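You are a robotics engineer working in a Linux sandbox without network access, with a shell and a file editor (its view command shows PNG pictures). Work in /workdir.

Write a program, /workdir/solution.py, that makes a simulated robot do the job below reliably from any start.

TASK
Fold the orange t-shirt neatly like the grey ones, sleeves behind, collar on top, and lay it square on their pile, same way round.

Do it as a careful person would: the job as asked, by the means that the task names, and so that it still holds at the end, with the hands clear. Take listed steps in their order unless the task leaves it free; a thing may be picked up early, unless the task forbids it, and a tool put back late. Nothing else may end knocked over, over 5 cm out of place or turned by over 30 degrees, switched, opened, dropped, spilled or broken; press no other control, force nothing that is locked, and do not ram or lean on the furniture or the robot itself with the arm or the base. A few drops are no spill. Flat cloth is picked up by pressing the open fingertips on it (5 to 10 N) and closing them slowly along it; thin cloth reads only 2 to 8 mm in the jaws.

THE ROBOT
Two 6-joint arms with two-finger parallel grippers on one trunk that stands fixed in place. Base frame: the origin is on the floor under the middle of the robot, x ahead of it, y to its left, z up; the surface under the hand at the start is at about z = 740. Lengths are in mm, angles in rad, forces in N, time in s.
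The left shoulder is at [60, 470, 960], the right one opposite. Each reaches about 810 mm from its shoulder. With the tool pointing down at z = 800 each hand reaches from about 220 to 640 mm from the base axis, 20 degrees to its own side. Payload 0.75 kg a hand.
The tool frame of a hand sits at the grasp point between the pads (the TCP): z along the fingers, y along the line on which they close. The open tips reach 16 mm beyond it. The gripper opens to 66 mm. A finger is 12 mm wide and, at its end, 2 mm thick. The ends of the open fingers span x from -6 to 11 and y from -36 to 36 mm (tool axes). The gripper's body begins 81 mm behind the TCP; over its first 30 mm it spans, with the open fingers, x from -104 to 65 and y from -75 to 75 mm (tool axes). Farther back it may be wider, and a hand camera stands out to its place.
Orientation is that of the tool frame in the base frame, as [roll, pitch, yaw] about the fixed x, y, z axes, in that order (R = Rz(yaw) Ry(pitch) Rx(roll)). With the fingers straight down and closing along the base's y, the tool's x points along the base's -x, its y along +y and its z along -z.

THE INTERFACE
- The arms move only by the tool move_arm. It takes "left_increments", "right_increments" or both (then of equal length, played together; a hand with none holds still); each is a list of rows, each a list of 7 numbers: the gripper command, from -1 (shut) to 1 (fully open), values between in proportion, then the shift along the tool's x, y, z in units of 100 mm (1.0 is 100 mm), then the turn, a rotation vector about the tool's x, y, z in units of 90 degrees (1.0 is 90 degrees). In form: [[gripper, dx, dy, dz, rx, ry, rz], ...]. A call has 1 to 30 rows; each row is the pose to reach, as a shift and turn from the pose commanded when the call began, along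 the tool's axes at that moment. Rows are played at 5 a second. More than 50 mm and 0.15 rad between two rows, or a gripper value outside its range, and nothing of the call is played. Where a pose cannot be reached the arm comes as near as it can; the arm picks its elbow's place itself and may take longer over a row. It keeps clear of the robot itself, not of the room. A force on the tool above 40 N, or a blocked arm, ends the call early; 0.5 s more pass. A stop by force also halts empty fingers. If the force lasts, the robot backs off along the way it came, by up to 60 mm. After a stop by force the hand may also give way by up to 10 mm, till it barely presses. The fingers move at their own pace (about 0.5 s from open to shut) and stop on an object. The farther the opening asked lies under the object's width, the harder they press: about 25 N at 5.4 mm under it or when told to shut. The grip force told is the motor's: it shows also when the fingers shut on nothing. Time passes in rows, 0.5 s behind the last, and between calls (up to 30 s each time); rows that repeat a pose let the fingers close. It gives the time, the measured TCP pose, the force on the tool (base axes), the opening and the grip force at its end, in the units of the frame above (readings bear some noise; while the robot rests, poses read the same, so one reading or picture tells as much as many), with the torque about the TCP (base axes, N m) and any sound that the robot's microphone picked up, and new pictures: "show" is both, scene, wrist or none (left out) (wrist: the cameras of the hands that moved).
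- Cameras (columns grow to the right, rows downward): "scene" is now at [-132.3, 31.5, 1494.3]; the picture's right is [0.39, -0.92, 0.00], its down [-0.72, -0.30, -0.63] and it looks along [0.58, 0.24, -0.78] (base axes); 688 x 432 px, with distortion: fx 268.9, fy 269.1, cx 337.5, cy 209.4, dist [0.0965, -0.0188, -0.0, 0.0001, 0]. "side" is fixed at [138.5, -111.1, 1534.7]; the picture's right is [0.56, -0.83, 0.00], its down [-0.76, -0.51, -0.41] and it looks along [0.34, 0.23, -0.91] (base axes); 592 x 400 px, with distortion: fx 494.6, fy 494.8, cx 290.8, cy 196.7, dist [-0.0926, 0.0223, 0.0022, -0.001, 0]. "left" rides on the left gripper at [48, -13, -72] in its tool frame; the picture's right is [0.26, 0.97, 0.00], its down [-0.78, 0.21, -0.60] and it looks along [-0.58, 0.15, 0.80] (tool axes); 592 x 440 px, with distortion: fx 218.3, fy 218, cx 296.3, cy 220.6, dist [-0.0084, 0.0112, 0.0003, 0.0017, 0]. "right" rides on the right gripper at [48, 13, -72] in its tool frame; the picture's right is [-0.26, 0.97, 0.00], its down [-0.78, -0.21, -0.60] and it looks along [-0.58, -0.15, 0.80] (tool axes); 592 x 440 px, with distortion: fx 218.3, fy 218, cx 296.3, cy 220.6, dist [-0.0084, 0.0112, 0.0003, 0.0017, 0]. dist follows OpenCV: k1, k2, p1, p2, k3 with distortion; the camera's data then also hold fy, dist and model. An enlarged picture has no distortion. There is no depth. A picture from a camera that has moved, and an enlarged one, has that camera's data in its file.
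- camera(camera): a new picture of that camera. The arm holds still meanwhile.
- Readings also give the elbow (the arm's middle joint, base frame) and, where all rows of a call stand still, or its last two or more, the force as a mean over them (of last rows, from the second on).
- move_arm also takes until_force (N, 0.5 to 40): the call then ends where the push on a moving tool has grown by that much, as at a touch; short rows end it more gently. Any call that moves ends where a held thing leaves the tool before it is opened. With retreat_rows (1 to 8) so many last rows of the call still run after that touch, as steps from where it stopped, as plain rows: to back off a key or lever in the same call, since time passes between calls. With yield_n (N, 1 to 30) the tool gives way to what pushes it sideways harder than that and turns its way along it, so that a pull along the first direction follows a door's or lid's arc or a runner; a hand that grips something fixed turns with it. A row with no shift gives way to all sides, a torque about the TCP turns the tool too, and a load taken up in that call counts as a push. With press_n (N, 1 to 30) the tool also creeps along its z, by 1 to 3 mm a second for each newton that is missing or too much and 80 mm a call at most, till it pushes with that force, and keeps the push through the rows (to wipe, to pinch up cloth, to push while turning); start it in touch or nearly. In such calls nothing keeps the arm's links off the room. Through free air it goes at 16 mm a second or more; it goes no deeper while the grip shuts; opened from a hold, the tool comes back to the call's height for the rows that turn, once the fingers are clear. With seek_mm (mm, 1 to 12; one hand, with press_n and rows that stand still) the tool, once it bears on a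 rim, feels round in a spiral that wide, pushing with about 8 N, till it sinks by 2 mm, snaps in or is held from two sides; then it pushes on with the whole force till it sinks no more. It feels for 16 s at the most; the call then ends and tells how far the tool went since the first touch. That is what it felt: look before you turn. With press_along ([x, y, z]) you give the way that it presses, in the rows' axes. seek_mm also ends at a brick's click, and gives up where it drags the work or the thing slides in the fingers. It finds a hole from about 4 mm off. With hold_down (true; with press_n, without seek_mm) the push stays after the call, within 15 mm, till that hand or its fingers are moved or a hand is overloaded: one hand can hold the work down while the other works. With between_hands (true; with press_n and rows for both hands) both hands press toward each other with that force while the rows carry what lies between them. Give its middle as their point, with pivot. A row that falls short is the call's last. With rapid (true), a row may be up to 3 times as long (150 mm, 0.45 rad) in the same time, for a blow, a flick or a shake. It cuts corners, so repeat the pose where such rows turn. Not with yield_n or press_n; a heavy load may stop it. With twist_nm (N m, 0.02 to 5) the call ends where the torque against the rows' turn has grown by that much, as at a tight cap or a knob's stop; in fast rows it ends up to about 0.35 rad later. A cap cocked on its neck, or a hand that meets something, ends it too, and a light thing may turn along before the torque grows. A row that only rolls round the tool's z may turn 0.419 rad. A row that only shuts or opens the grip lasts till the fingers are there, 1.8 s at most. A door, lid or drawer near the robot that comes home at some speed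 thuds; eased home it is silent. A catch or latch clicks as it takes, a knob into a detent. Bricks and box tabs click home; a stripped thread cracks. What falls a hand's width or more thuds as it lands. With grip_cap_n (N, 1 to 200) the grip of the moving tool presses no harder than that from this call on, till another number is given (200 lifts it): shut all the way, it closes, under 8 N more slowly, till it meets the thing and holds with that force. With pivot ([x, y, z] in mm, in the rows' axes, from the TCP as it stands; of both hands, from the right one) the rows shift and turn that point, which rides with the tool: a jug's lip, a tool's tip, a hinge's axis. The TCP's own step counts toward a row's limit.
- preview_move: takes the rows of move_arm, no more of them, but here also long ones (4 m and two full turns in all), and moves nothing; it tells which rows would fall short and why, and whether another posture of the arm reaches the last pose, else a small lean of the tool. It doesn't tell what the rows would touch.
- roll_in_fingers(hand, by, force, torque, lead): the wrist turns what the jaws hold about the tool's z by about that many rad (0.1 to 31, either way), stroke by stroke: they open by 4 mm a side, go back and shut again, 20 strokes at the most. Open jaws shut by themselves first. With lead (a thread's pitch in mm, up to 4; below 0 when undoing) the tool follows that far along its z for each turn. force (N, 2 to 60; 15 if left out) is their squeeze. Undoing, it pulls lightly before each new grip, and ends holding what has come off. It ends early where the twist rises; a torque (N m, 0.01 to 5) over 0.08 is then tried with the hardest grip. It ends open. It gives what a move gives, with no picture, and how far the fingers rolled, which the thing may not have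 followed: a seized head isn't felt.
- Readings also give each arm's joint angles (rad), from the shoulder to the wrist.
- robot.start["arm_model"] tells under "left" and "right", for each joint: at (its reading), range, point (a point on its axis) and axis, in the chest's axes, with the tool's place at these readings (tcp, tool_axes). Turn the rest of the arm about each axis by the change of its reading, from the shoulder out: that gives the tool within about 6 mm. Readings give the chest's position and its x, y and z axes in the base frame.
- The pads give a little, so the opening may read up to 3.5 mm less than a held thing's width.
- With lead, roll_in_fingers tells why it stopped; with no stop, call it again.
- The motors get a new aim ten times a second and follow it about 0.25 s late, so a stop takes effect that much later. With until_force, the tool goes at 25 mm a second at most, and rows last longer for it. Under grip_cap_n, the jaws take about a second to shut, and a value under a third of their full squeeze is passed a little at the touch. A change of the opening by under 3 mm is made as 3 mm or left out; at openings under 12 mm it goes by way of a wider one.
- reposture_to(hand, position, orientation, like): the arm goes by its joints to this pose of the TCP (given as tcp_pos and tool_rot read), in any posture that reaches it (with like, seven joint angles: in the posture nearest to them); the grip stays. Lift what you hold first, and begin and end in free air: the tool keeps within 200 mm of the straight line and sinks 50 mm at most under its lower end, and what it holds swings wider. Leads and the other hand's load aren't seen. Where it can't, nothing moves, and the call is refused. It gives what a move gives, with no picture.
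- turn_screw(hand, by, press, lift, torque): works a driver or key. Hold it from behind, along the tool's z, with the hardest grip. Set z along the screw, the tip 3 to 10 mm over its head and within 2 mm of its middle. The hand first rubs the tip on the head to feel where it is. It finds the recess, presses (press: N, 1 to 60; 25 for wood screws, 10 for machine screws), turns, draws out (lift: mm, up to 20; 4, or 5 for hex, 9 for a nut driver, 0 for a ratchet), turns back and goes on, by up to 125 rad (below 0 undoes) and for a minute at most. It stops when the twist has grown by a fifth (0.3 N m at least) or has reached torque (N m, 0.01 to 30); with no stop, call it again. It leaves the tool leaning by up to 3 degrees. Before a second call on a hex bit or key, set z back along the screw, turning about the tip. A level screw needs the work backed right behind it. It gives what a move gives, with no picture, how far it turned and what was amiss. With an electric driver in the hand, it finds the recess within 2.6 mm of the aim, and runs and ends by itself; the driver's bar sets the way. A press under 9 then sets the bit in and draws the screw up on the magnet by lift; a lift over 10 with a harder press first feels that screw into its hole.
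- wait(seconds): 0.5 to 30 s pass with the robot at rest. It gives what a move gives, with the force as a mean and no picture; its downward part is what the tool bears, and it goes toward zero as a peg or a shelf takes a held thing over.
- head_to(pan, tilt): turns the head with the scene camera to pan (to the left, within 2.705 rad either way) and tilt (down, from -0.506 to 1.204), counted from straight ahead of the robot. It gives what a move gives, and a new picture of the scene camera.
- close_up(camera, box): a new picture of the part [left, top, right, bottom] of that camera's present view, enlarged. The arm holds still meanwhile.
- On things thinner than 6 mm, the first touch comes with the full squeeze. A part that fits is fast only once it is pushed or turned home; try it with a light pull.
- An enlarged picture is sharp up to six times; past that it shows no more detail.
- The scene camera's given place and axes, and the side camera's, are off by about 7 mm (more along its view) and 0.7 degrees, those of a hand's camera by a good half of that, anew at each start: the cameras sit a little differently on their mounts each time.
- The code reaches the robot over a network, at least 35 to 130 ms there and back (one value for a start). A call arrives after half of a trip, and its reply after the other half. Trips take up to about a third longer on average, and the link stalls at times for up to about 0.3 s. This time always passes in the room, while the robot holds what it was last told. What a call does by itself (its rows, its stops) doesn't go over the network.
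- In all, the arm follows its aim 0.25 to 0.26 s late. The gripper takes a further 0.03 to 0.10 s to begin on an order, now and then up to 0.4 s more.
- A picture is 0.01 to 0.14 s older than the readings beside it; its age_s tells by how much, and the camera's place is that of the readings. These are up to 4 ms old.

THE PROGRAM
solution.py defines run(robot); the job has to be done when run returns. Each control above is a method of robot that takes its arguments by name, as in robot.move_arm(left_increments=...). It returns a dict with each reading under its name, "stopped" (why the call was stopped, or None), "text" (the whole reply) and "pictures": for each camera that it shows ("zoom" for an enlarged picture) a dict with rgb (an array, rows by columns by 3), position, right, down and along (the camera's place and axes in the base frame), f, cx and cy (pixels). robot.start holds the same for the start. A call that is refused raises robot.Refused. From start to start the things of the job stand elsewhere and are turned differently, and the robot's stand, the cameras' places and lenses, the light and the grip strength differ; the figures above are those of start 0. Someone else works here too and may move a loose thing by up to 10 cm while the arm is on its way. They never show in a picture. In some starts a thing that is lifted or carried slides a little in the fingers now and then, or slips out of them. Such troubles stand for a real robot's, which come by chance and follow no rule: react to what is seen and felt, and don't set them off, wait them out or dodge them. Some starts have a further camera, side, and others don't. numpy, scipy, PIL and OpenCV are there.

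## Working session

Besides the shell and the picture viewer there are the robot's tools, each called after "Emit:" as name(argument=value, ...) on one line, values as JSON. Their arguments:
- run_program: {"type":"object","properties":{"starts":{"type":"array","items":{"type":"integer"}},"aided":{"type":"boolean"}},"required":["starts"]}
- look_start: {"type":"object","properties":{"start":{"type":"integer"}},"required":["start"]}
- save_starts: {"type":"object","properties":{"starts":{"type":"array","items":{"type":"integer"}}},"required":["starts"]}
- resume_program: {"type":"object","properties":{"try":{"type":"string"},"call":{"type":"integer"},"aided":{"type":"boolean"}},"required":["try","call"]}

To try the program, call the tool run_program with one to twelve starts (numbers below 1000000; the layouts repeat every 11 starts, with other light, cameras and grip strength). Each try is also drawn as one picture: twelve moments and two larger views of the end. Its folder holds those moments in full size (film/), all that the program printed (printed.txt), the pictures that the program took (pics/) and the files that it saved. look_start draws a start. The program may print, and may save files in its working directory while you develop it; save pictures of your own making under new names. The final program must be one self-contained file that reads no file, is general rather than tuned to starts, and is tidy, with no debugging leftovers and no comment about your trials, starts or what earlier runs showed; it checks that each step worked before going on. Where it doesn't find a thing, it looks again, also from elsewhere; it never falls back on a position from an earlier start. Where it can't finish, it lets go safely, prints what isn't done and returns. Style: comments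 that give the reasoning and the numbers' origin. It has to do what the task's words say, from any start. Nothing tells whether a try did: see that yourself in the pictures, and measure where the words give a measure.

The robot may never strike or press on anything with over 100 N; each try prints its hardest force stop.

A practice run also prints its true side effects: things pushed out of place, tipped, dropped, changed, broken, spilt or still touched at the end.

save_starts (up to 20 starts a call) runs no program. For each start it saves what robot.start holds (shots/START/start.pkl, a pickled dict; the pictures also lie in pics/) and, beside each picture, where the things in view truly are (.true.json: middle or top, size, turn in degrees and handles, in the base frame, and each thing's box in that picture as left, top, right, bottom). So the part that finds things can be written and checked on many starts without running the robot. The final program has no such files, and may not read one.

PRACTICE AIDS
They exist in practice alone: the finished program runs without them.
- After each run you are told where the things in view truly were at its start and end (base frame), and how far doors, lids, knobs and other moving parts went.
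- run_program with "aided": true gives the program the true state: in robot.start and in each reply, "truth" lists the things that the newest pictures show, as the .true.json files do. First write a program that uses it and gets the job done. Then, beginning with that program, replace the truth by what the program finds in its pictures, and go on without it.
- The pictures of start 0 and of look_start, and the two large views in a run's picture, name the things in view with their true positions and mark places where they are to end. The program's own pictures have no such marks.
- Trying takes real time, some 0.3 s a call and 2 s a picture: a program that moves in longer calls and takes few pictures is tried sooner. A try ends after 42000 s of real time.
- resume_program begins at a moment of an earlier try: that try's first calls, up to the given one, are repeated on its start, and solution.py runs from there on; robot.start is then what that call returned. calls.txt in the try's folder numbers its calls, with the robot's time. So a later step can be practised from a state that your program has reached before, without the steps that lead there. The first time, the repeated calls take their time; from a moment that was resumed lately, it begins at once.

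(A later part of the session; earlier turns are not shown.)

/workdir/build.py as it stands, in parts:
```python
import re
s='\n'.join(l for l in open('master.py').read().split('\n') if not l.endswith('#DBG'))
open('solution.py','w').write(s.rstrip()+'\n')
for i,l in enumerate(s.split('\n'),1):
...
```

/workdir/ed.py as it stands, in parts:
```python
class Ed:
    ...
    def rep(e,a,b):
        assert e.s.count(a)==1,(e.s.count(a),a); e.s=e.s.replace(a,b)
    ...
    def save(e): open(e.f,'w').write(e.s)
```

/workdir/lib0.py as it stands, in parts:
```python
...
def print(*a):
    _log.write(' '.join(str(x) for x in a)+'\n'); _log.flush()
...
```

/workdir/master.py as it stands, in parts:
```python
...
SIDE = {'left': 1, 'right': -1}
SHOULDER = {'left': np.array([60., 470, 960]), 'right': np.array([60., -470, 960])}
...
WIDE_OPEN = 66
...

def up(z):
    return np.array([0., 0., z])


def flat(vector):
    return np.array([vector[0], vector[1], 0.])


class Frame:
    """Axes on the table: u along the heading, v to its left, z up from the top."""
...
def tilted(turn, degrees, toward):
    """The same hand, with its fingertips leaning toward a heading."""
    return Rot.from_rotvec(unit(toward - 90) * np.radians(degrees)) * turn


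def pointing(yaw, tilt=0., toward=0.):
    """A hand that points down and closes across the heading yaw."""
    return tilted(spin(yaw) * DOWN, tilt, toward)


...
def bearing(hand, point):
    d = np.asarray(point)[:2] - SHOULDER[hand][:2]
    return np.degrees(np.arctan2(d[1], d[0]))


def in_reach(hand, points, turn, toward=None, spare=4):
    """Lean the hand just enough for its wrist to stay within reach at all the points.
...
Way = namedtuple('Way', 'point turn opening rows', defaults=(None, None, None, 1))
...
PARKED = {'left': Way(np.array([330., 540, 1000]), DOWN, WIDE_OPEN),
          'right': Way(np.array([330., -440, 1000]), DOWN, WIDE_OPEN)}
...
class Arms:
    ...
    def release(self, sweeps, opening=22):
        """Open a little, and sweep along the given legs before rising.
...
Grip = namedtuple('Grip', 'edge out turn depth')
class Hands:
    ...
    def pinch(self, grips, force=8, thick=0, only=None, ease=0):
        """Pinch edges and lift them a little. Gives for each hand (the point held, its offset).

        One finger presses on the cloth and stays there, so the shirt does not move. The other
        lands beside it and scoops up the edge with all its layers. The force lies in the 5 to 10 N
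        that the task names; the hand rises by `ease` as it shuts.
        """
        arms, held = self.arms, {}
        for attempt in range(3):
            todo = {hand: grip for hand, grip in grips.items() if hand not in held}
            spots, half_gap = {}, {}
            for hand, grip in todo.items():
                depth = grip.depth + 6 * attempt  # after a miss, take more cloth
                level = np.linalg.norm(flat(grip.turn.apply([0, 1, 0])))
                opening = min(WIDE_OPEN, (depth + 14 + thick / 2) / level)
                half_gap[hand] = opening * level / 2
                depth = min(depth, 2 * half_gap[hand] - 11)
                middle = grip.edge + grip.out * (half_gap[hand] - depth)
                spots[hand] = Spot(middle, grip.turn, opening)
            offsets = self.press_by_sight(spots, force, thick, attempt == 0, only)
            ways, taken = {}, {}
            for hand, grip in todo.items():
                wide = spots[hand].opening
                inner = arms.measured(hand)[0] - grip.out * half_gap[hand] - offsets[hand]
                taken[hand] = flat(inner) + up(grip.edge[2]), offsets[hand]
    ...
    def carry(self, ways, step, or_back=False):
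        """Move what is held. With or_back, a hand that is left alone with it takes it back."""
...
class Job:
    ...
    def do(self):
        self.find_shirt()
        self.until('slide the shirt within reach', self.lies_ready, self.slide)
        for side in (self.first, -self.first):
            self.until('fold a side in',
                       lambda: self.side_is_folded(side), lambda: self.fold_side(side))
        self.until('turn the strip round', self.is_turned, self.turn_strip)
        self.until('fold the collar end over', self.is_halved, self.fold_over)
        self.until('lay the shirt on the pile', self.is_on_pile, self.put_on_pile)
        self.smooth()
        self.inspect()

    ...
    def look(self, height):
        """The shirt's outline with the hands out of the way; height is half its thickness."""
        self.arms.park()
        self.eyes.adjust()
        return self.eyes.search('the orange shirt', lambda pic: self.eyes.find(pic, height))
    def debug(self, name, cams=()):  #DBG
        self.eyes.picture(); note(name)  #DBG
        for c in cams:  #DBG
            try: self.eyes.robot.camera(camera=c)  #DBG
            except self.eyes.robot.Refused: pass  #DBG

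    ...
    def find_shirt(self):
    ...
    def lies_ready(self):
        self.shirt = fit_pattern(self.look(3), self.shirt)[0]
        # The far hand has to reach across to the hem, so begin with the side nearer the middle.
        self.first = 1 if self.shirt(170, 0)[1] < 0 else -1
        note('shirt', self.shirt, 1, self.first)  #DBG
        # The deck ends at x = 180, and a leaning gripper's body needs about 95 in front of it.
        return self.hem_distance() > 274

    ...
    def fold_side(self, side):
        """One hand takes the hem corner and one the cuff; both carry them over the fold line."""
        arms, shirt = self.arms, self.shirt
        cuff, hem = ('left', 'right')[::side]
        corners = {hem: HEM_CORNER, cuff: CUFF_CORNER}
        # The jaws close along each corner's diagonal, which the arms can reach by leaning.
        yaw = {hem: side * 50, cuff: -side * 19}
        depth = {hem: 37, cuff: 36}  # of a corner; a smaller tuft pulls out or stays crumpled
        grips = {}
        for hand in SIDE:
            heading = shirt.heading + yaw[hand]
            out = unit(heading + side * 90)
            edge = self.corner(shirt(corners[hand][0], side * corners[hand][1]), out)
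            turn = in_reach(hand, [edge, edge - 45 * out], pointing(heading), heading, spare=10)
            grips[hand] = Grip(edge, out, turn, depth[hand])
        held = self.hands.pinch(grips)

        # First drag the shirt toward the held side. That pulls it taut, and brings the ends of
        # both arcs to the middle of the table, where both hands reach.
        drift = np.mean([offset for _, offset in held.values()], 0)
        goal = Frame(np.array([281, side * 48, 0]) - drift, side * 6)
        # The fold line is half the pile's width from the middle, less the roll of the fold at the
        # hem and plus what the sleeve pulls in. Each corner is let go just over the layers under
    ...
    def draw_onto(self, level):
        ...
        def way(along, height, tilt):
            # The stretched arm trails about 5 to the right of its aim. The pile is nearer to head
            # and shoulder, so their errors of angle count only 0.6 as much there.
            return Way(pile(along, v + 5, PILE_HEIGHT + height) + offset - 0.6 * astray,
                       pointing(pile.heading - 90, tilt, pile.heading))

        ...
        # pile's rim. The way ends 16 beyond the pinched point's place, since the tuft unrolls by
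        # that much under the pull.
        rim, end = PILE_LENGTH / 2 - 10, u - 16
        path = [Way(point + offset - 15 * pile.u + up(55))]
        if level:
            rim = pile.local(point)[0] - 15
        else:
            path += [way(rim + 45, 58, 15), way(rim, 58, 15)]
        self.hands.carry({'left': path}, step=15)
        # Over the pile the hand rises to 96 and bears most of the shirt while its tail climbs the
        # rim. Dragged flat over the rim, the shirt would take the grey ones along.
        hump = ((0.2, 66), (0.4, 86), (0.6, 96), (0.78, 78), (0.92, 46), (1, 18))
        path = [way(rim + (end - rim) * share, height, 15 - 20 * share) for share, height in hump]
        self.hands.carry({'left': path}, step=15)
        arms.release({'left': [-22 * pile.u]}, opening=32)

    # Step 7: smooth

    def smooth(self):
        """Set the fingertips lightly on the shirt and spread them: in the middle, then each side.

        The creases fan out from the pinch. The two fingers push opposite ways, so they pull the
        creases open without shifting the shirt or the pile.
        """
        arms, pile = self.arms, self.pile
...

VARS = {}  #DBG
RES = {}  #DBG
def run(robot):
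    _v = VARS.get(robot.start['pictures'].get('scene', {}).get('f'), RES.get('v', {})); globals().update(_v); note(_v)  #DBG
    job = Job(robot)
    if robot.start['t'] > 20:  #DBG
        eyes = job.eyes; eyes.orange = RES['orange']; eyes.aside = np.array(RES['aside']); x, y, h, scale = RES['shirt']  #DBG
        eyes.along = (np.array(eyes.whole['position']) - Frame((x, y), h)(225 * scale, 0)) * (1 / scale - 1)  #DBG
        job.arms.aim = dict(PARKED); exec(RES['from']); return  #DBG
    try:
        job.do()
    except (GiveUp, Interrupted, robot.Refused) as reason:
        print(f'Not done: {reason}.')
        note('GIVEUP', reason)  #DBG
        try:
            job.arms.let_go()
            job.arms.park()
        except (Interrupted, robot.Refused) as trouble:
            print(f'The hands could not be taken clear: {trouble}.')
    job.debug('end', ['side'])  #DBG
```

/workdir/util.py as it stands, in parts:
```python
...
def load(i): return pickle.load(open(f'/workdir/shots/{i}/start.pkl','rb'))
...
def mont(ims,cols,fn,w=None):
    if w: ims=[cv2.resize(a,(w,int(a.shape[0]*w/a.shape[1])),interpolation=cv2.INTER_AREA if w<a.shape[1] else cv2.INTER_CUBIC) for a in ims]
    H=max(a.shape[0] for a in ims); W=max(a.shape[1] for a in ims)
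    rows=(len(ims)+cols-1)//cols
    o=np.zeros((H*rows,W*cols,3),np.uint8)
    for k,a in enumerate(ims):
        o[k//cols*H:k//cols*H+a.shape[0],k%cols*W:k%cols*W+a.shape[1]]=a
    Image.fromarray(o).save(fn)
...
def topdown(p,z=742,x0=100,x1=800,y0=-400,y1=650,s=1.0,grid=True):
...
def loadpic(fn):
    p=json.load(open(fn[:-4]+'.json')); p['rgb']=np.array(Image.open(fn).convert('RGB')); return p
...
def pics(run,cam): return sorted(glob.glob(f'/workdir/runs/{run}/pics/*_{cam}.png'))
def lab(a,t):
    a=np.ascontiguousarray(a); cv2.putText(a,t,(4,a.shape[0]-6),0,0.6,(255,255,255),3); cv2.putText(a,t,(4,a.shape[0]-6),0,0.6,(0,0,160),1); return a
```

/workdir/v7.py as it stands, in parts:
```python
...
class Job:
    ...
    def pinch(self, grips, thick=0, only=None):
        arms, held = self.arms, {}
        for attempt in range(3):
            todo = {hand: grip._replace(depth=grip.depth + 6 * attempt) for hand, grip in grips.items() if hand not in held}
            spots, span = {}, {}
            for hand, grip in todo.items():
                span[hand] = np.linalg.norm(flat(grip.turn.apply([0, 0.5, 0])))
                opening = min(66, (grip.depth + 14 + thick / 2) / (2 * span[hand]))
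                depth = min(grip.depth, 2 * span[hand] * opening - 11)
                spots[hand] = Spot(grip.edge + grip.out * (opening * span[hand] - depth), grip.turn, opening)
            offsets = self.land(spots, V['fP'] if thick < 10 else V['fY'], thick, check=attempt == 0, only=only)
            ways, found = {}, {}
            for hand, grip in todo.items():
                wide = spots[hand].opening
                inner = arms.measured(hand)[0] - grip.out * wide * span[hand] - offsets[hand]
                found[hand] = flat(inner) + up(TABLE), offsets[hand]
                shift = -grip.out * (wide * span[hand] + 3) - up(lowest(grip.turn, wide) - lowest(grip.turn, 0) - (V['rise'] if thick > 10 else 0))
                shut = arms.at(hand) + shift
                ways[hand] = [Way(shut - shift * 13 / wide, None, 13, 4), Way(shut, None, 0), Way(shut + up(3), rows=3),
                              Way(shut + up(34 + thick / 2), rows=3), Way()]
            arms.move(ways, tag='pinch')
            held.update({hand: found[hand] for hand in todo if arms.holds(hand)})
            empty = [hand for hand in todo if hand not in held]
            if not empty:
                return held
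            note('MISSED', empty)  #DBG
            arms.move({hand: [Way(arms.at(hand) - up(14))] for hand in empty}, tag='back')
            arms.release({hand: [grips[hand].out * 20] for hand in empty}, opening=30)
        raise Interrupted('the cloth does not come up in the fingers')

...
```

```bash
cd /workdir && cat ed.py && python3 - <<'E'
from ed import Ed
e=Ed('master.py')
e.rep("""    if robot.start['t'] > 20:  #DBG
        eyes = job.eyes; eyes.orange = RES['orange']; eyes.aside = np.array(RES['aside']); x, y, h, scale = RES['shirt']  #DBG
        eyes.along = (np.array(eyes.whole['position']) - Frame((x, y), h)(225 * scale, 0)) * (1 / scale - 1)  #DBG
        job.arms.aim = dict(PARKED); exec(RES['from']); return  #DBG
""","""    if RES:  #DBG
        eyes = job.eyes; job.arms.aim = dict(PARKED); exec(RES['from']); return  #DBG
""")
e.rep("""            turn = in_reach(hand, [edge, edge - 45 * out], pointing(heading), heading, spare=10)
""","""            turn = pointing(heading, DIG[hand == cuff], heading - side * 90)
            turn = in_reach(hand, [edge, edge - 45 * out], turn, heading, spare=10)
""")
e.rep("VARS = {}  #DBG","DIG = (0, 0)  #DBG\nVARS = {}  #DBG")
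e.save()
E
cat > mkres.py <<'E'
import sys
def mk(code,**v):
    s=open('master.py').read()
    s=s.replace("RES = {}  #DBG","RES = "+repr({'v':v,'from':code})+"  #DBG")
    open('solution.py','w').write(s)
E
python3 -c "
from mkres import mk
mk('job.find_shirt(); job.lies_ready(); job.fold_side(job.first); job.look(3)', DIG=(0,4))"
```

```text
class Ed:
    def __init__(e,f): e.f=f; e.s=open(f).read()
    def rep(e,a,b):
        assert e.s.count(a)==1,(e.s.count(a),a); e.s=e.s.replace(a,b)
    def between(e,a,b,new):
        i=e.s.index(a); j=e.s.index(b,i); e.s=e.s[:i]+new+e.s[j:]
    def defs(e,**k):
        import re
        i=e.s.index('DEF = dict('); j=e.s.index('VARS =',i); d=eval(e.s[i+6:j]); d.update(k)
        e.s=e.s[:i]+'DEF = dict('+', '.join(f'{a}={b!r}' for a,b in d.items())+')\n'+e.s[j:]
    def save(e): open(e.f,'w').write(e.s)
```

Emit:
resume_program(try="047_start260", call=12)

```text
start 260: the program ran to its end; ended at 46 s after 18 calls; force stops 0; side effects: none; picture: runs/048_start260/film.png
truly, at the start (base frame, mm): orange t-shirt middle [418.0, -24.0, 742.0], its own corners (two of the hem, then the upper outer ends) [[184.0, -187.0, 742.0], [189.0, 146.0, 742.0], [537.0, 227.0, 743.0], [529.0, -278.0, 743.0]], the middle of its top edge [621.0, -27.0, 742.0], 100% lying open; folded grey t-shirt middle [342.0, 379.0, 771.0], turned -87.0 degrees; folded grey t-shirt middle [352.0, 384.0, 750.0], turned -90.0 degrees
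truly, at the end (base frame, mm): orange t-shirt middle [503.0, 37.0, 744.0], its own corners (two of the hem, then the upper outer ends) [[283.0, -115.0, 742.0], [282.0, 105.0, 766.0], [595.0, 30.0, 753.0], [637.0, -175.0, 742.0]], the middle of its top edge [699.0, 81.0, 742.0], 79% lying open; folded grey t-shirt middle [342.0, 379.0, 771.0], turned -87.0 degrees; folded grey t-shirt middle [352.0, 384.0, 750.0], turned -90.0 degrees
```

```bash
cd /workdir; grep -v TRUTH runs/048_start260/log.txt | cut -c1-150 | sed -n 8,32p; python3 -c "
from mkres import mk
mk('job.find_shirt(); job.lies_ready(); job.fold_side(job.first); job.look(3)', DIG=(0,0))"
```

```text
hover      t=26.0 l p=[627.9 212.  768.8] e=[-0.5 -2.2  6.2] tilt=14 F=[ 2.1 -0.3  1.7] w=49.0 ff=0.0
hover      t=26.0 r p=[305.4 138.  763.9] e=[ 4.4 -0.3  1.6] tilt=23 F=[1.  0.4 1.8] w=50.5 ff=0.0
ZOOM
   changed 0
   offset left 26 -10 0.988 11232
   offset right 15 -12 0.998 11656
touch      t=28.1 l p=[653.3 201.6 761.5] e=[-1.4 -3.9  2.6] tilt=18 F=[-0.7  1.6  2.6] w=49.0 ff=0.1
touch      t=28.1 r p=[316.2 127.9 765.5] e=[2.9 1.4 4.1] tilt=23 F=[0.3 1.7 2.3] w=50.5 ff=0.0
press      t=29.6 l p=[655.6 200.8 748.4] e=[ 0.9 -4.7 11.5] tilt=18 F=[-7.1  3.   9.2] w=49.0 ff=0.1
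press      t=29.6 r p=[316.2 126.6 742. ] e=[2.9 0.1 2.6] tilt=23 F=[-1.8 -5.3  3.7] w=50.5 ff=0.4
trim       t=30.8 r p=[316.6 127.4 741.9] e=[3.3 0.9 5.6] tilt=23 F=[-2.  -5.2  6.2] w=50.5 ff=0.0
   offset left 22 -8 0.985 7554
   miss left [-5.3  5.4  0. ]
   offset right 18 -12 0.996 8920
   miss right [ 2.4 -1.1  0. ]
pinch      t=34.1 l p=[639.9 177.5 751.1] e=[ -5.6  -1.6 -18.1] tilt=16 F=[14.9 -7.5 -3.2] w=3.5 ff=4.6
pinch      t=34.1 r p=[335.5 104.1 752.9] e=[  0.4  -4.1 -17.4] tilt=22 F=[ 4.7 10.1 -4.2] w=2.3 ff=27.3
fold_side  t=36.0 l p=[588.1 286.1 746.5] e=[ -3.5  -4.9 -12.5] tilt=1 F=[11.7 -4.8 -3.6] w=3.5 ff=4.1
fold_side  t=36.0 r p=[293.3 187.3 756.5] e=[ 4.8 -5.3 -2.5] tilt=32 F=[ -4.1 -11.1   2.9] w=2.1 ff=26.8
fold_side  t=39.0 l p=[612.2  78.2 757.7] e=[-2.2  3.9 -0.3] tilt=31 F=[-8.7  6.6  2.6] w=3.4 ff=3.5
fold_side  t=39.0 r p=[301.6  90.1 768.5] e=[2.1 1.5 3.5] tilt=45 F=[1.  0.7 1.3] w=2.1 ff=26.9
release    t=42.4 r p=[292.5  26.4 894.9] e=[  0.2   0.6 -10.6] tilt=44 F=[ 2.2  5.5 -2.7] w=22.1 ff=0.1
release    t=42.4 l p=[568.8  47.7 892.8] e=[  1.1  -0.9 -15.6] tilt=31 F=[10.1 -8.5 -0.5] w=22.4 ff=0.0
park       t=45.6 l p=[331.2 537.7 998.2] e=[ 1.2 -2.3 -1.8] tilt=1 F=[5.9 2.5 1.9] w=66.0 ff=0.1
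park       t=45.6 r p=[ 325.6 -439.   999.3] e=[-4.4  1.  -0.7] tilt=1 F=[-4.2 -1.  -2.3] w=65.9 ff=0.1
```

Emit:
resume_program(try="047_start260", call=12)

```text
start 260: the program ran to its end; ended at 76 s after 36 calls; force stops 0; side effects: none; picture: runs/049_start260/film.png
truly, at the start (base frame, mm): orange t-shirt middle [418.0, -24.0, 742.0], its own corners (two of the hem, then the upper outer ends) [[184.0, -187.0, 742.0], [189.0, 146.0, 742.0], [537.0, 227.0, 743.0], [529.0, -278.0, 743.0]], the middle of its top edge [621.0, -27.0, 742.0], 100% lying open; folded grey t-shirt middle [342.0, 379.0, 771.0], turned -87.0 degrees; folded grey t-shirt middle [352.0, 384.0, 750.0], turned -90.0 degrees
truly, at the end (base frame, mm): orange t-shirt middle [509.0, 41.0, 746.0], its own corners (two of the hem, then the upper outer ends) [[296.0, -126.0, 742.0], [285.0, 85.0, 764.0], [607.0, 92.0, 747.0], [651.0, -171.0, 742.0]], the middle of its top edge [706.0, 91.0, 742.0], 80% lying open; folded grey t-shirt middle [342.0, 379.0, 771.0], turned -87.0 degrees; folded grey t-shirt middle [352.0, 384.0, 750.0], turned -90.0 degrees
```

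```bash
cd /workdir; grep -v TRUTH runs/049_start260/log.txt | cut -c1-150 | grep -n "pinch\|MISSED\|press\|trim"
```

```text
16:press      t=30.0 l p=[653.7 200.3 748.6] e=[ 1.  -6.  13.6] tilt=18 F=[-6.8  3.  10.2] w=48.8 ff=0.1
17:press      t=30.0 r p=[317.3 126.6 742. ] e=[2.8 0.1 2. ] tilt=23 F=[-1.1 -3.2  3.3] w=50.5 ff=0.1
18:trim       t=31.2 r p=[317.9 127.5 741.9] e=[3.5 1.  5.3] tilt=23 F=[-0.6 -2.4  4.2] w=50.5 ff=0.1
19:trim       t=32.4 r p=[318.2 128.5 741.7] e=[3.8 2.1 7.9] tilt=23 F=[0.1 1.1 5.4] w=50.5 ff=0.2
20:trim       t=33.5 l p=[654.1 200.3 748.5] e=[ 1.4 -6.  11.5] tilt=18 F=[ 0.1 -0.7  9.8] w=48.8 ff=0.1
21:trim       t=33.5 r p=[318.2 128.7 741.7] e=[3.8 2.2 9.7] tilt=24 F=[-2.8 -6.6  8.8] w=50.4 ff=0.1
26:pinch      t=36.7 l p=[637.6 178.8 754.5] e=[ -5.9  -0.9 -16.5] tilt=15 F=[ 0.4 -0.3 -3.2] w=0.9 ff=0.0
27:pinch      t=36.7 r p=[335.3 103.6 748.6] e=[ -0.9  -4.5 -17.4] tilt=22 F=[ 4.9 10.9 -5.5] w=2.3 ff=27.3
28:MISSED ['left']
29:pinch      t=37.7 l p=[641.1 176.9 755.4] e=[-2.4 -2.9 -1.5] tilt=16 F=[ 0.5 -0.5  0.7] w=0.9 ff=0.0
34:press      t=45.5 l p=[656.3 216.2 748.8] e=[ 3.1 -4.1 13.3] tilt=16 F=[-12.3   5.4   9.8] w=56.0 ff=0.0
37:pinch      t=48.5 l p=[638.5 193.  748.2] e=[ -4.6   2.  -21.3] tilt=14 F=[ 5.4 -3.2 -4.1] w=0.0 ff=21.4
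38:MISSED ['left']
39:pinch      t=49.3 l p=[641.1 191.4 749.8] e=[-2.   0.4 -5.7] tilt=15 F=[-8.4  5.1  1.4] w=0.0 ff=21.0
44:press      t=57.1 l p=[660.4 224.8 748.8] e=[ 5.2 -4.1 12.8] tilt=16 F=[ 0.7 -0.2  8.6] w=61.9 ff=0.1
47:pinch      t=60.1 l p=[639.1 199.2 750.9] e=[ -5.1   2.4 -19.2] tilt=13 F=[ 7.5 -4.1 -4. ] w=1.5 ff=19.7
```

```bash
cd /workdir && cp solution_047.py solution.py && python3 - <<'E'
from util import *
ims=[]
for run in ('047_start259','047_start251'):
    z=pics(run,'zoom')
    for f in z[-5:-1]:
        ims.append(lab(topdown(loadpic(f),z=760,x0=220,x1=860,y0=250,y1=700,s=0.95,grid=True),run[-3:]+' '+f[-12:-4]))
mont(ims,4,'v.png')
E
cat rot.py | head -60
```

```text
import sys,re,glob,numpy as np
def order(c):
    c=np.array(c)[:,:2]; m=c.mean(0); return c[np.lexsort((c[:,1]>m[1],c[:,0]>m[0]))]
for run in sys.argv[1].split(','):
  for d in sorted(glob.glob(f'runs/{run}_start*')):
    o=None; sh=None; G=[]; pin=None
    for l in open(d+'/log.txt'):
        if l.startswith('TRUTH orange'): o=eval(l[l.index('{'):])
        elif l.startswith('TRUTH'): G.append(eval(l[l.index('{'):]))
        elif l.startswith('shifted'): sh=(o,[list(map(float,m)) for m in re.findall(r'F\((-?\d+),(-?\d+),(-?[\d.]+)\)',l)],float(re.search(r'(\d+)x',l)[1]),max(G[-2:],key=lambda t:t['centre'][2]))
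        elif l.startswith('   pinched at'): pin=list(map(float,l.split()[2:]))
    if not sh or not pin: continue
    o0,(fb,fp),L,g=sh
    a=np.radians(g['yaw']+90); R=np.array([[np.cos(a),np.sin(a)],[-np.sin(a),np.cos(a)]])
    loc=lambda p:((np.array(p)[...,:2]-g['centre'][:2])@R.T)
    c0=order(loc(o0['corners'])); c1=order(loc(o['corners']))
    hd=lambda c:np.degrees(np.arctan2(c[2:,1].mean()-c[:2,1].mean(),c[2:,0].mean()-c[:2,0].mean()))
    ne=lambda c:np.degrees(np.arctan2(c[0,0]-c[1,0],c[1,1]-c[0,1]))
    h=np.radians(fb[2]); P=loc(np.array(fb[:2])+np.array([np.cos(h),np.sin(h)])*(pin[0]-L/2)+np.array([-np.sin(h),np.cos(h)])*pin[1]); pe=loc(fp[:2])
    print(d[-3:],f"before: axis {hd(c0):5.1f} edge {ne(c0):5.1f} fit {fb[2]-fp[2]:5.1f} near_v {c0[:2,1].mean():4.0f} com_v {loc(o0['centre'])[1]:4.0f} pinch_v {P[1]:4.0f} (v {pin[1]:3.0f}, d {pin[0]:3.0f}) pile_err {pe.round()} | after: axis {hd(c1):5.1f} edge {ne(c1):5.1f} near_v {c1[:2,1].mean():4.0f} com_v {loc(o['centre'])[1]:4.0f} near_u {c1[:2,0].mean():4.0f}")
```

View /workdir/v.png

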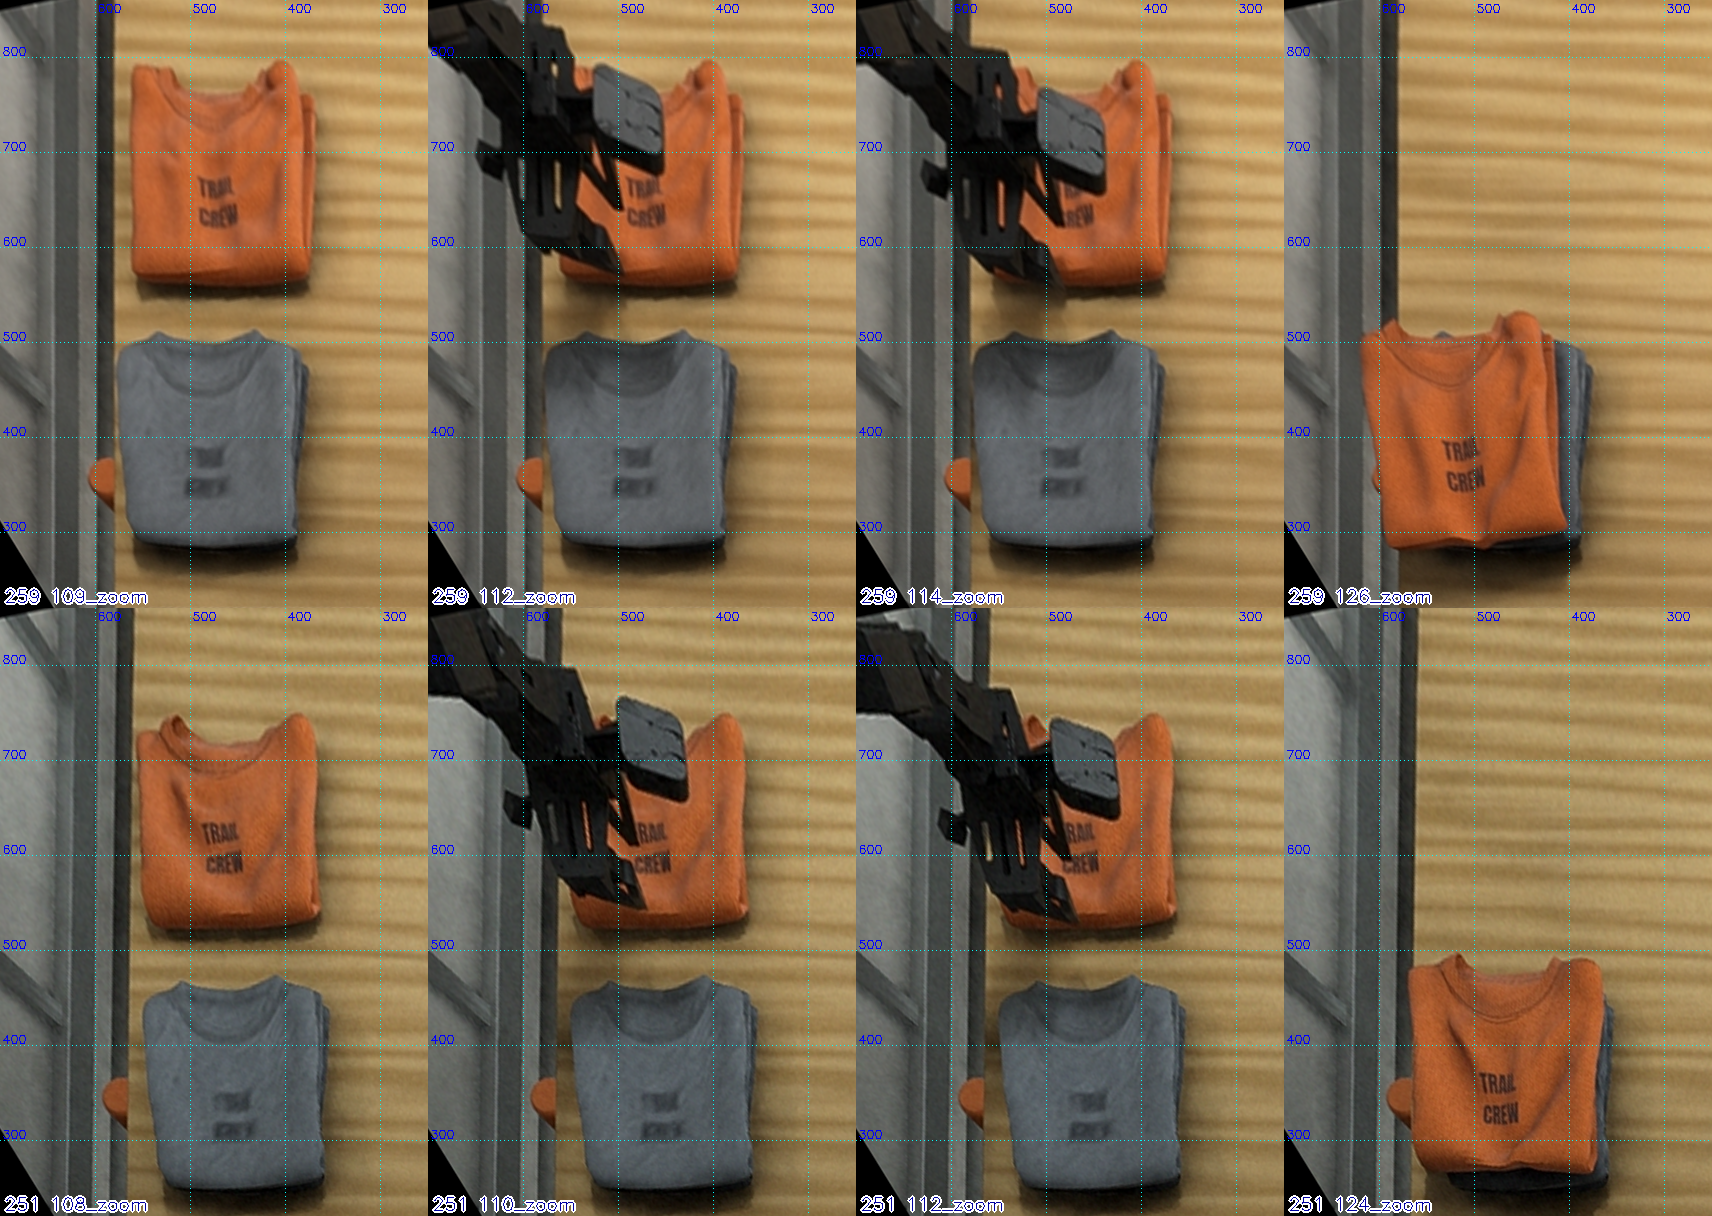

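```bash
cd /workdir && python3 - <<'E'
from ed import Ed
import json,glob
e=Ed('master.py')
e.rep("""def up(z):
""","""def heading_of(vector):
    return np.degrees(np.arctan2(vector[1], vector[0]))


def up(z):
""")
e.rep("""    d = np.asarray(point)[:2] - SHOULDER[hand][:2]
    return np.degrees(np.arctan2(d[1], d[0]))
""","""    return heading_of(flat(point) - flat(SHOULDER[hand]))
""")
e.rep("""            todo = {hand: grip for hand, grip in grips.items() if hand not in held}
""","""            # After a miss, take more cloth, and lean so that the scooping finger stands lower.
            todo = {hand: Grip(edge, out, tilted(turn, 3 * attempt, heading_of(-out)),
                               depth + 6 * attempt)
                    for hand, (edge, out, turn, depth) in grips.items() if hand not in held}
""")
e.rep("""                depth = grip.depth + 6 * attempt  # after a miss, take more cloth
""","")
e.rep("min(WIDE_OPEN, (depth + 14","min(WIDE_OPEN, (grip.depth + 14")
e.rep("depth = min(depth, 2 *","depth = min(grip.depth, 2 *")
e.rep("""            turn = pointing(heading, DIG[hand == cuff], heading - side * 90)
            turn = in_reach(hand, [edge, edge - 45 * out], turn, heading, spare=10)
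""","""            turn = in_reach(hand, [edge, edge - 45 * out],
                            pointing(heading, dig[hand], heading_of(-out)), heading, spare=10)
""")
e.rep("""        grips = {}
        for hand in SIDE:
            heading = shirt.heading + yaw[hand]
""","""        # The stretched arm's few degrees of error could lift its scooping finger over the cuff.
        dig = {hem: 0, cuff: 4}
        grips = {}
        for hand in SIDE:
            heading = shirt.heading + yaw[hand]
""")
e.rep("DIG = (0, 0)  #DBG\n","")
e.save()
s=open('master.py').read()
a=s.index("        self.hands.carry({'left': path}, step=15)\n        # Over the pile"); b=s.index("    # Step 7")
s=s[:a]+"""        for k, w in enumerate(path):
            self.hands.carry({'left': [w, Way()]}, step=15); self.debug(f'stage {k}', ['left'] if k != 1 else [])
        hump = ((0.2, 66, 1), (0.4, 86, 1), (0.6, 96, 1), (0.78, 78, 0.7), (0.92, 46, 0.3), (1, 18, 0))
        for k, (share, height, wt) in enumerate(hump):
            w = way(rim + (end - rim) * share, height, 15 - 20 * share)
            self.hands.carry({'left': [w._replace(point=w.point + STEER * wt * pile.v)]}, step=15)
            if k != 4: self.debug(f'stage {k + 3}')
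        arms.release({'left': [-22 * pile.u]}, opening=32)

"""+s[b:]
s=s.replace("        self.smooth()\n","")
V={}
for st,d in zip((241,251,259,260,228,249,252,254,256,253,227,250),(16,16,-16,-16,0,-16,16,0,0,16,-16,0)):
    f=json.load(open(sorted(glob.glob(f'runs/*_start{st}/pics/000_scene.json'))[0]))['f']
    V[f]={'STEER':d}
print(V)
s=s.replace("VARS = {}  #DBG","STEER = 0\nVARS = "+repr(V))
open('solution.py','w').write(s); open('exp050.py','w').write(s)
E
python3 -c "
import pickle;print(pickle.load(open('/workdir/shots/194/start.pkl','rb'))['pictures']['scene']['f'])"; cat shots/194/pics/000_scene.json | head -c 400; timeout 500 python3 fake7.py exp050 194 2>&1 | tail -4
```

```text
{350.0: {'STEER': 16}, 315.2: {'STEER': 16}, 294.2: {'STEER': -16}, 335.8: {'STEER': -16}, 351.0: {'STEER': 0}, 351.3: {'STEER': -16}, 344.8: {'STEER': 16}, 294.5: {'STEER': 0}, 342.1: {'STEER': 0}, 269.9: {'STEER': 16}, 349.4: {'STEER': -16}, 260.4: {'STEER': 0}}
280.1
{"position": [-128.6, -20.6, 1494.4], "right": [-0.2539, -0.9672, 0.0], "down": [-0.7523, 0.1975, -0.6286], "along": [0.608, -0.1596, -0.7778], "f": 280.1, "cx": 337.5, "cy": 209.4, "fy": 280.4, "dist": [0.0965, -0.0188, -0.0, 0.0001, 0], "model": "radial", "age_s": 0.02}Done. The folded shirt lies on the pile: 226 x 184 mm, turned by 2 degrees, within 8 mm of the edges of the pile, 0 mm sticking out.
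194 168 ['   hem 448 123 sides [(47, np.float64(-0.0)), (47, np.float64(-0.0))] grasp 54']
```

Emit:
run_program(starts=[241,251,259,260,228,249,252,254,256,253,227,250], aided=true)

```text
start 241: the program ran to its end; ended at 177 s after 123 calls; force stops 0; side effects: none; picture: runs/050_start241/film.png
truly, at the start (base frame, mm): orange t-shirt middle [440.0, -12.0, 742.0], its own corners (two of the hem, then the upper outer ends) [[205.0, -174.0, 742.0], [212.0, 159.0, 742.0], [560.0, 238.0, 743.0], [550.0, -267.0, 743.0]], the middle of its top edge [643.0, -16.0, 742.0], 100% lying open; folded grey t-shirt middle [335.0, 375.0, 771.0], turned -89.0 degrees; folded grey t-shirt middle [345.0, 379.0, 750.0], turned -91.0 degrees
truly, at the end (base frame, mm): orange t-shirt middle [328.0, 385.0, 794.0], its own corners (two of the hem, then the upper outer ends) [[415.0, 415.0, 791.0], [416.0, 342.0, 788.0], [344.0, 448.0, 795.0], [366.0, 357.0, 786.0]], the middle of its top edge [442.0, 389.0, 783.0], 28% lying open; folded grey t-shirt middle [335.0, 375.0, 771.0], turned -89.0 degrees; folded grey t-shirt middle [345.0, 379.0, 750.0], turned -91.0 degrees
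Done. The folded shirt lies on the pile: 224 x 200 mm, turned by -4 degrees, within 21 mm of the edges of the pile, 3 mm sticking out.

start 251: the program ran to its end; ended at 182 s after 120 calls; force stops 0; side effects: none; picture: runs/050_start251/film.png
truly, at the start (base frame, mm): orange t-shirt middle [486.0, 80.0, 742.0], its own corners (two of the hem, then the upper outer ends) [[262.0, -96.0, 742.0], [248.0, 236.0, 742.0], [590.0, 337.0, 743.0], [612.0, -167.0, 743.0]], the middle of its top edge [689.0, 89.0, 742.0], 100% lying open; folded grey t-shirt middle [361.0, 460.0, 771.0], turned -86.0 degrees; folded grey t-shirt middle [374.0, 466.0, 750.0], turned -89.0 degrees
truly, at the end (base frame, mm): orange t-shirt middle [357.0, 478.0, 794.0], its own corners (two of the hem, then the upper outer ends) [[437.0, 522.0, 789.0], [453.0, 478.0, 791.0], [376.0, 532.0, 790.0], [390.0, 437.0, 794.0]], the middle of its top edge [463.0, 489.0, 789.0], 26% lying open; folded grey t-shirt middle [361.0, 460.0, 771.0], turned -86.0 degrees; folded grey t-shirt middle [374.0, 466.0, 750.0], turned -89.0 degrees
Not done: the folded shirt is on the pile, but not neatly: 229 x 170 mm, turned by 3 degrees, within 32 mm of the edges of the pile, 3 mm sticking out.

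start 259: the program ran to its end; ended at 194 s after 132 calls; force stops 0; side effects: none; picture: runs/050_start259/film.png
truly, at the start (base frame, mm): orange t-shirt middle [444.0, 75.0, 742.0], its own corners (two of the hem, then the upper outer ends) [[204.0, -80.0, 742.0], [221.0, 253.0, 742.0], [572.0, 321.0, 743.0], [546.0, -183.0, 743.0]], the middle of its top edge [647.0, 64.0, 742.0], 100% lying open; folded grey t-shirt middle [385.0, 475.0, 771.0], turned -89.0 degrees; folded grey t-shirt middle [395.0, 479.0, 750.0], turned -91.0 degrees
truly, at the end (base frame, mm): orange t-shirt middle [370.0, 469.0, 794.0], its own corners (two of the hem, then the upper outer ends) [[450.0, 496.0, 790.0], [447.0, 435.0, 793.0], [376.0, 478.0, 787.0], [414.0, 435.0, 797.0]], the middle of its top edge [480.0, 445.0, 792.0], 28% lying open; folded grey t-shirt middle [385.0, 475.0, 771.0], turned -89.0 degrees; folded grey t-shirt middle [395.0, 479.0, 750.0], turned -91.0 degrees
Done. The folded shirt lies on the pile: 227 x 195 mm, turned by -5 degrees, within 23 mm of the edges of the pile, 7 mm sticking out.

start 260: the program ran to its end; ended at 206 s after 130 calls; force stops 0; side effects: none; picture: runs/050_start260/film.png
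truly, at the start (base frame, mm): orange t-shirt middle [418.0, -24.0, 742.0], its own corners (two of the hem, then the upper outer ends) [[184.0, -187.0, 742.0], [189.0, 146.0, 742.0], [537.0, 227.0, 743.0], [529.0, -278.0, 743.0]], the middle of its top edge [621.0, -27.0, 742.0], 100% lying open; folded grey t-shirt middle [342.0, 379.0, 771.0], turned -87.0 degrees; folded grey t-shirt middle [352.0, 384.0, 750.0], turned -90.0 degrees
truly, at the end (base frame, mm): orange t-shirt middle [334.0, 371.0, 794.0], its own corners (two of the hem, then the upper outer ends) [[440.0, 399.0, 792.0], [414.0, 329.0, 790.0], [368.0, 385.0, 791.0], [340.0, 335.0, 789.0]], the middle of its top edge [444.0, 383.0, 795.0], 28% lying open; folded grey t-shirt middle [341.0, 379.0, 771.0], turned -87.0 degrees; folded grey t-shirt middle [352.0, 384.0, 750.0], turned -90.0 degrees
Not done: the folded shirt is on the pile, but not neatly: 220 x 198 mm, turned by -7 degrees, within 26 mm of the edges of the pile, 8 mm sticking out.

start 228: the program ran to its end; ended at 200 s after 123 calls; force stops 0; side effects: none; picture: runs/050_start228/film.png
truly, at the start (base frame, mm): orange t-shirt middle [455.0, -37.0, 742.0], its own corners (two of the hem, then the upper outer ends) [[222.0, -202.0, 742.0], [225.0, 131.0, 742.0], [572.0, 214.0, 743.0], [568.0, -290.0, 743.0]], the middle of its top edge [658.0, -38.0, 742.0], 100% lying open; folded grey t-shirt middle [345.0, 372.0, 771.0], turned -86.0 degrees; folded grey t-shirt middle [357.0, 378.0, 750.0], turned -89.0 degrees
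truly, at the end (base frame, mm): orange t-shirt middle [337.0, 371.0, 794.0], its own corners (two of the hem, then the upper outer ends) [[421.0, 413.0, 790.0], [422.0, 349.0, 790.0], [363.0, 421.0, 795.0], [373.0, 332.0, 791.0]], the middle of its top edge [448.0, 389.0, 783.0], 27% lying open; folded grey t-shirt middle [345.0, 372.0, 771.0], turned -86.0 degrees; folded grey t-shirt middle [357.0, 378.0, 750.0], turned -89.0 degrees
Done. The folded shirt lies on the pile: 221 x 194 mm, turned by 3 degrees, within 16 mm of the edges of the pile, 5 mm sticking out.

start 249: the program ran to its end; ended at 235 s after 148 calls; force stops 0; side effects: none; picture: runs/050_start249/film.png
truly, at the start (base frame, mm): orange t-shirt middle [418.0, -24.0, 742.0], its own corners (two of the hem, then the upper outer ends) [[184.0, -187.0, 742.0], [189.0, 146.0, 742.0], [537.0, 226.0, 743.0], [529.0, -278.0, 743.0]], the middle of its top edge [621.0, -27.0, 742.0], 100% lying open; folded grey t-shirt middle [342.0, 379.0, 771.0], turned -87.0 degrees; folded grey t-shirt middle [353.0, 384.0, 750.0], turned -90.0 degrees
truly, at the end (base frame, mm): orange t-shirt middle [327.0, 373.0, 794.0], its own corners (two of the hem, then the upper outer ends) [[432.0, 415.0, 792.0], [407.0, 339.0, 795.0], [370.0, 423.0, 795.0], [305.0, 347.0, 790.0]], the middle of its top edge [435.0, 350.0, 785.0], 27% lying open; folded grey t-shirt middle [342.0, 379.0, 771.0], turned -87.0 degrees; folded grey t-shirt middle [353.0, 384.0, 750.0], turned -90.0 degrees
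Not done: the folded shirt is on the pile, but not neatly: 221 x 184 mm, turned by -10 degrees, within 30 mm of the edges of the pile, 4 mm sticking out.

start 252: the program ran to its end; ended at 179 s after 125 calls; force stops 0; side effects: none; picture: runs/050_start252/film.png
truly, at the start (base frame, mm): orange t-shirt middle [440.0, -12.0, 742.0], its own corners (two of the hem, then the upper outer ends) [[205.0, -174.0, 742.0], [212.0, 159.0, 742.0], [560.0, 238.0, 743.0], [550.0, -267.0, 743.0]], the middle of its top edge [643.0, -16.0, 742.0], 100% lying open; folded grey t-shirt middle [335.0, 375.0, 771.0], turned -89.0 degrees; folded grey t-shirt middle [345.0, 379.0, 750.0], turned -91.0 degrees
truly, at the end (base frame, mm): orange t-shirt middle [328.0, 380.0, 794.0], its own corners (two of the hem, then the upper outer ends) [[419.0, 405.0, 791.0], [410.0, 369.0, 790.0], [364.0, 426.0, 796.0], [377.0, 351.0, 791.0]], the middle of its top edge [433.0, 367.0, 787.0], 27% lying open; folded grey t-shirt middle [335.0, 375.0, 771.0], turned -89.0 degrees; folded grey t-shirt middle [345.0, 379.0, 750.0], turned -91.0 degrees
Done. The folded shirt lies on the pile: 217 x 185 mm, turned by -4 degrees, within 16 mm of the edges of the pile, 5 mm sticking out.

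start 254: the program ran to its end; ended at 174 s after 119 calls; force stops 0; side effects: none; picture: runs/050_start254/film.png
truly, at the start (base frame, mm): orange t-shirt middle [436.0, 63.0, 742.0], its own corners (two of the hem, then the upper outer ends) [[223.0, -126.0, 742.0], [189.0, 205.0, 742.0], [525.0, 325.0, 743.0], [576.0, -177.0, 743.0]], the middle of its top edge [638.0, 83.0, 742.0], 100% lying open; folded grey t-shirt middle [364.0, 461.0, 771.0], turned -87.0 degrees; folded grey t-shirt middle [375.0, 467.0, 750.0], turned -90.0 degrees
truly, at the end (base frame, mm): orange t-shirt middle [361.0, 463.0, 793.0], its own corners (two of the hem, then the upper outer ends) [[451.0, 492.0, 791.0], [454.0, 425.0, 791.0], [399.0, 487.0, 787.0], [391.0, 435.0, 792.0]], the middle of its top edge [469.0, 473.0, 787.0], 28% lying open; folded grey t-shirt middle [364.0, 461.0, 771.0], turned -87.0 degrees; folded grey t-shirt middle [375.0, 467.0, 750.0], turned -90.0 degrees
Done. The folded shirt lies on the pile: 226 x 196 mm, turned by -3 degrees, within 15 mm of the edges of the pile, 5 mm sticking out.

start 256: the program ran to its end; ended at 180 s after 125 calls; force stops 0; side effects: none; picture: runs/050_start256/film.png
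truly, at the start (base frame, mm): orange t-shirt middle [428.0, 32.0, 742.0], its own corners (two of the hem, then the upper outer ends) [[190.0, -124.0, 742.0], [204.0, 208.0, 742.0], [554.0, 279.0, 743.0], [532.0, -225.0, 743.0]], the middle of its top edge [631.0, 23.0, 742.0], 100% lying open; folded grey t-shirt middle [332.0, 424.0, 771.0], turned -89.0 degrees; folded grey t-shirt middle [342.0, 427.0, 750.0], turned -92.0 degrees
truly, at the end (base frame, mm): orange t-shirt middle [325.0, 420.0, 794.0], its own corners (two of the hem, then the upper outer ends) [[411.0, 455.0, 790.0], [402.0, 401.0, 795.0], [382.0, 443.0, 786.0], [352.0, 391.0, 794.0]], the middle of its top edge [430.0, 418.0, 785.0], 27% lying open; folded grey t-shirt middle [332.0, 424.0, 771.0], turned -89.0 degrees; folded grey t-shirt middle [342.0, 427.0, 750.0], turned -92.0 degrees
Done. The folded shirt lies on the pile: 214 x 190 mm, turned by -3 degrees, within 16 mm of the edges of the pile, 4 mm sticking out.

start 253: the program ran to its end; ended at 180 s after 122 calls; force stops 0; side effects: none; picture: runs/050_start253/film.png
truly, at the start (base frame, mm): orange t-shirt middle [443.0, 36.0, 742.0], its own corners (two of the hem, then the upper outer ends) [[205.0, -121.0, 742.0], [218.0, 211.0, 742.0], [568.0, 283.0, 743.0], [548.0, -221.0, 743.0]], the middle of its top edge [646.0, 28.0, 742.0], 100% lying open; folded grey t-shirt middle [369.0, 414.0, 771.0], turned -87.0 degrees; folded grey t-shirt middle [380.0, 419.0, 750.0], turned -90.0 degrees
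truly, at the end (base frame, mm): orange t-shirt middle [355.0, 420.0, 796.0], its own corners (two of the hem, then the upper outer ends) [[428.0, 469.0, 794.0], [419.0, 397.0, 795.0], [411.0, 439.0, 786.0], [403.0, 413.0, 793.0]], the middle of its top edge [463.0, 450.0, 783.0], 28% lying open; folded grey t-shirt middle [369.0, 414.0, 771.0], turned -87.0 degrees; folded grey t-shirt middle [380.0, 419.0, 750.0], turned -90.0 degrees
Done. The folded shirt lies on the pile: 230 x 198 mm, turned by 0 degrees, within 16 mm of the edges of the pile, 3 mm sticking out.

start 227: the program ran to its end; ended at 197 s after 132 calls; force stops 0; side effects: none; picture: runs/050_start227/film.png
truly, at the start (base frame, mm): orange t-shirt middle [418.0, -24.0, 742.0], its own corners (two of the hem, then the upper outer ends) [[184.0, -187.0, 742.0], [189.0, 146.0, 742.0], [537.0, 226.0, 743.0], [529.0, -278.0, 743.0]], the middle of its top edge [621.0, -27.0, 742.0], 100% lying open; folded grey t-shirt middle [342.0, 379.0, 771.0], turned -87.0 degrees; folded grey t-shirt middle [353.0, 384.0, 750.0], turned -90.0 degrees
truly, at the end (base frame, mm): orange t-shirt middle [333.0, 373.0, 794.0], its own corners (two of the hem, then the upper outer ends) [[436.0, 414.0, 798.0], [406.0, 317.0, 795.0], [367.0, 402.0, 792.0], [362.0, 338.0, 787.0]], the middle of its top edge [442.0, 380.0, 788.0], 27% lying open; folded grey t-shirt middle [342.0, 379.0, 771.0], turned -87.0 degrees; folded grey t-shirt middle [353.0, 384.0, 750.0], turned -90.0 degrees
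Done. The folded shirt lies on the pile: 219 x 184 mm, turned by -2 degrees, within 17 mm of the edges of the pile, 9 mm sticking out.

start 250: the program ran to its end; ended at 179 s after 126 calls; force stops 0; side effects: none; picture: runs/050_start250/film.png
truly, at the start (base frame, mm): orange t-shirt middle [455.0, -37.0, 742.0], its own corners (two of the hem, then the upper outer ends) [[222.0, -202.0, 742.0], [225.0, 131.0, 742.0], [572.0, 214.0, 743.0], [568.0, -290.0, 743.0]], the middle of its top edge [658.0, -38.0, 742.0], 100% lying open; folded grey t-shirt middle [345.0, 372.0, 771.0], turned -86.0 degrees; folded grey t-shirt middle [357.0, 378.0, 750.0], turned -89.0 degrees
truly, at the end (base frame, mm): orange t-shirt middle [331.0, 378.0, 795.0], its own corners (two of the hem, then the upper outer ends) [[418.0, 414.0, 793.0], [433.0, 355.0, 792.0], [350.0, 428.0, 800.0], [294.0, 424.0, 795.0]], the middle of its top edge [440.0, 386.0, 787.0], 26% lying open; folded grey t-shirt middle [345.0, 372.0, 771.0], turned -86.0 degrees; folded grey t-shirt middle [357.0, 378.0, 750.0], turned -89.0 degrees
Done. The folded shirt lies on the pile: 222 x 173 mm, turned by 2 degrees, within 15 mm of the edges of the pile, 4 mm sticking out.
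```

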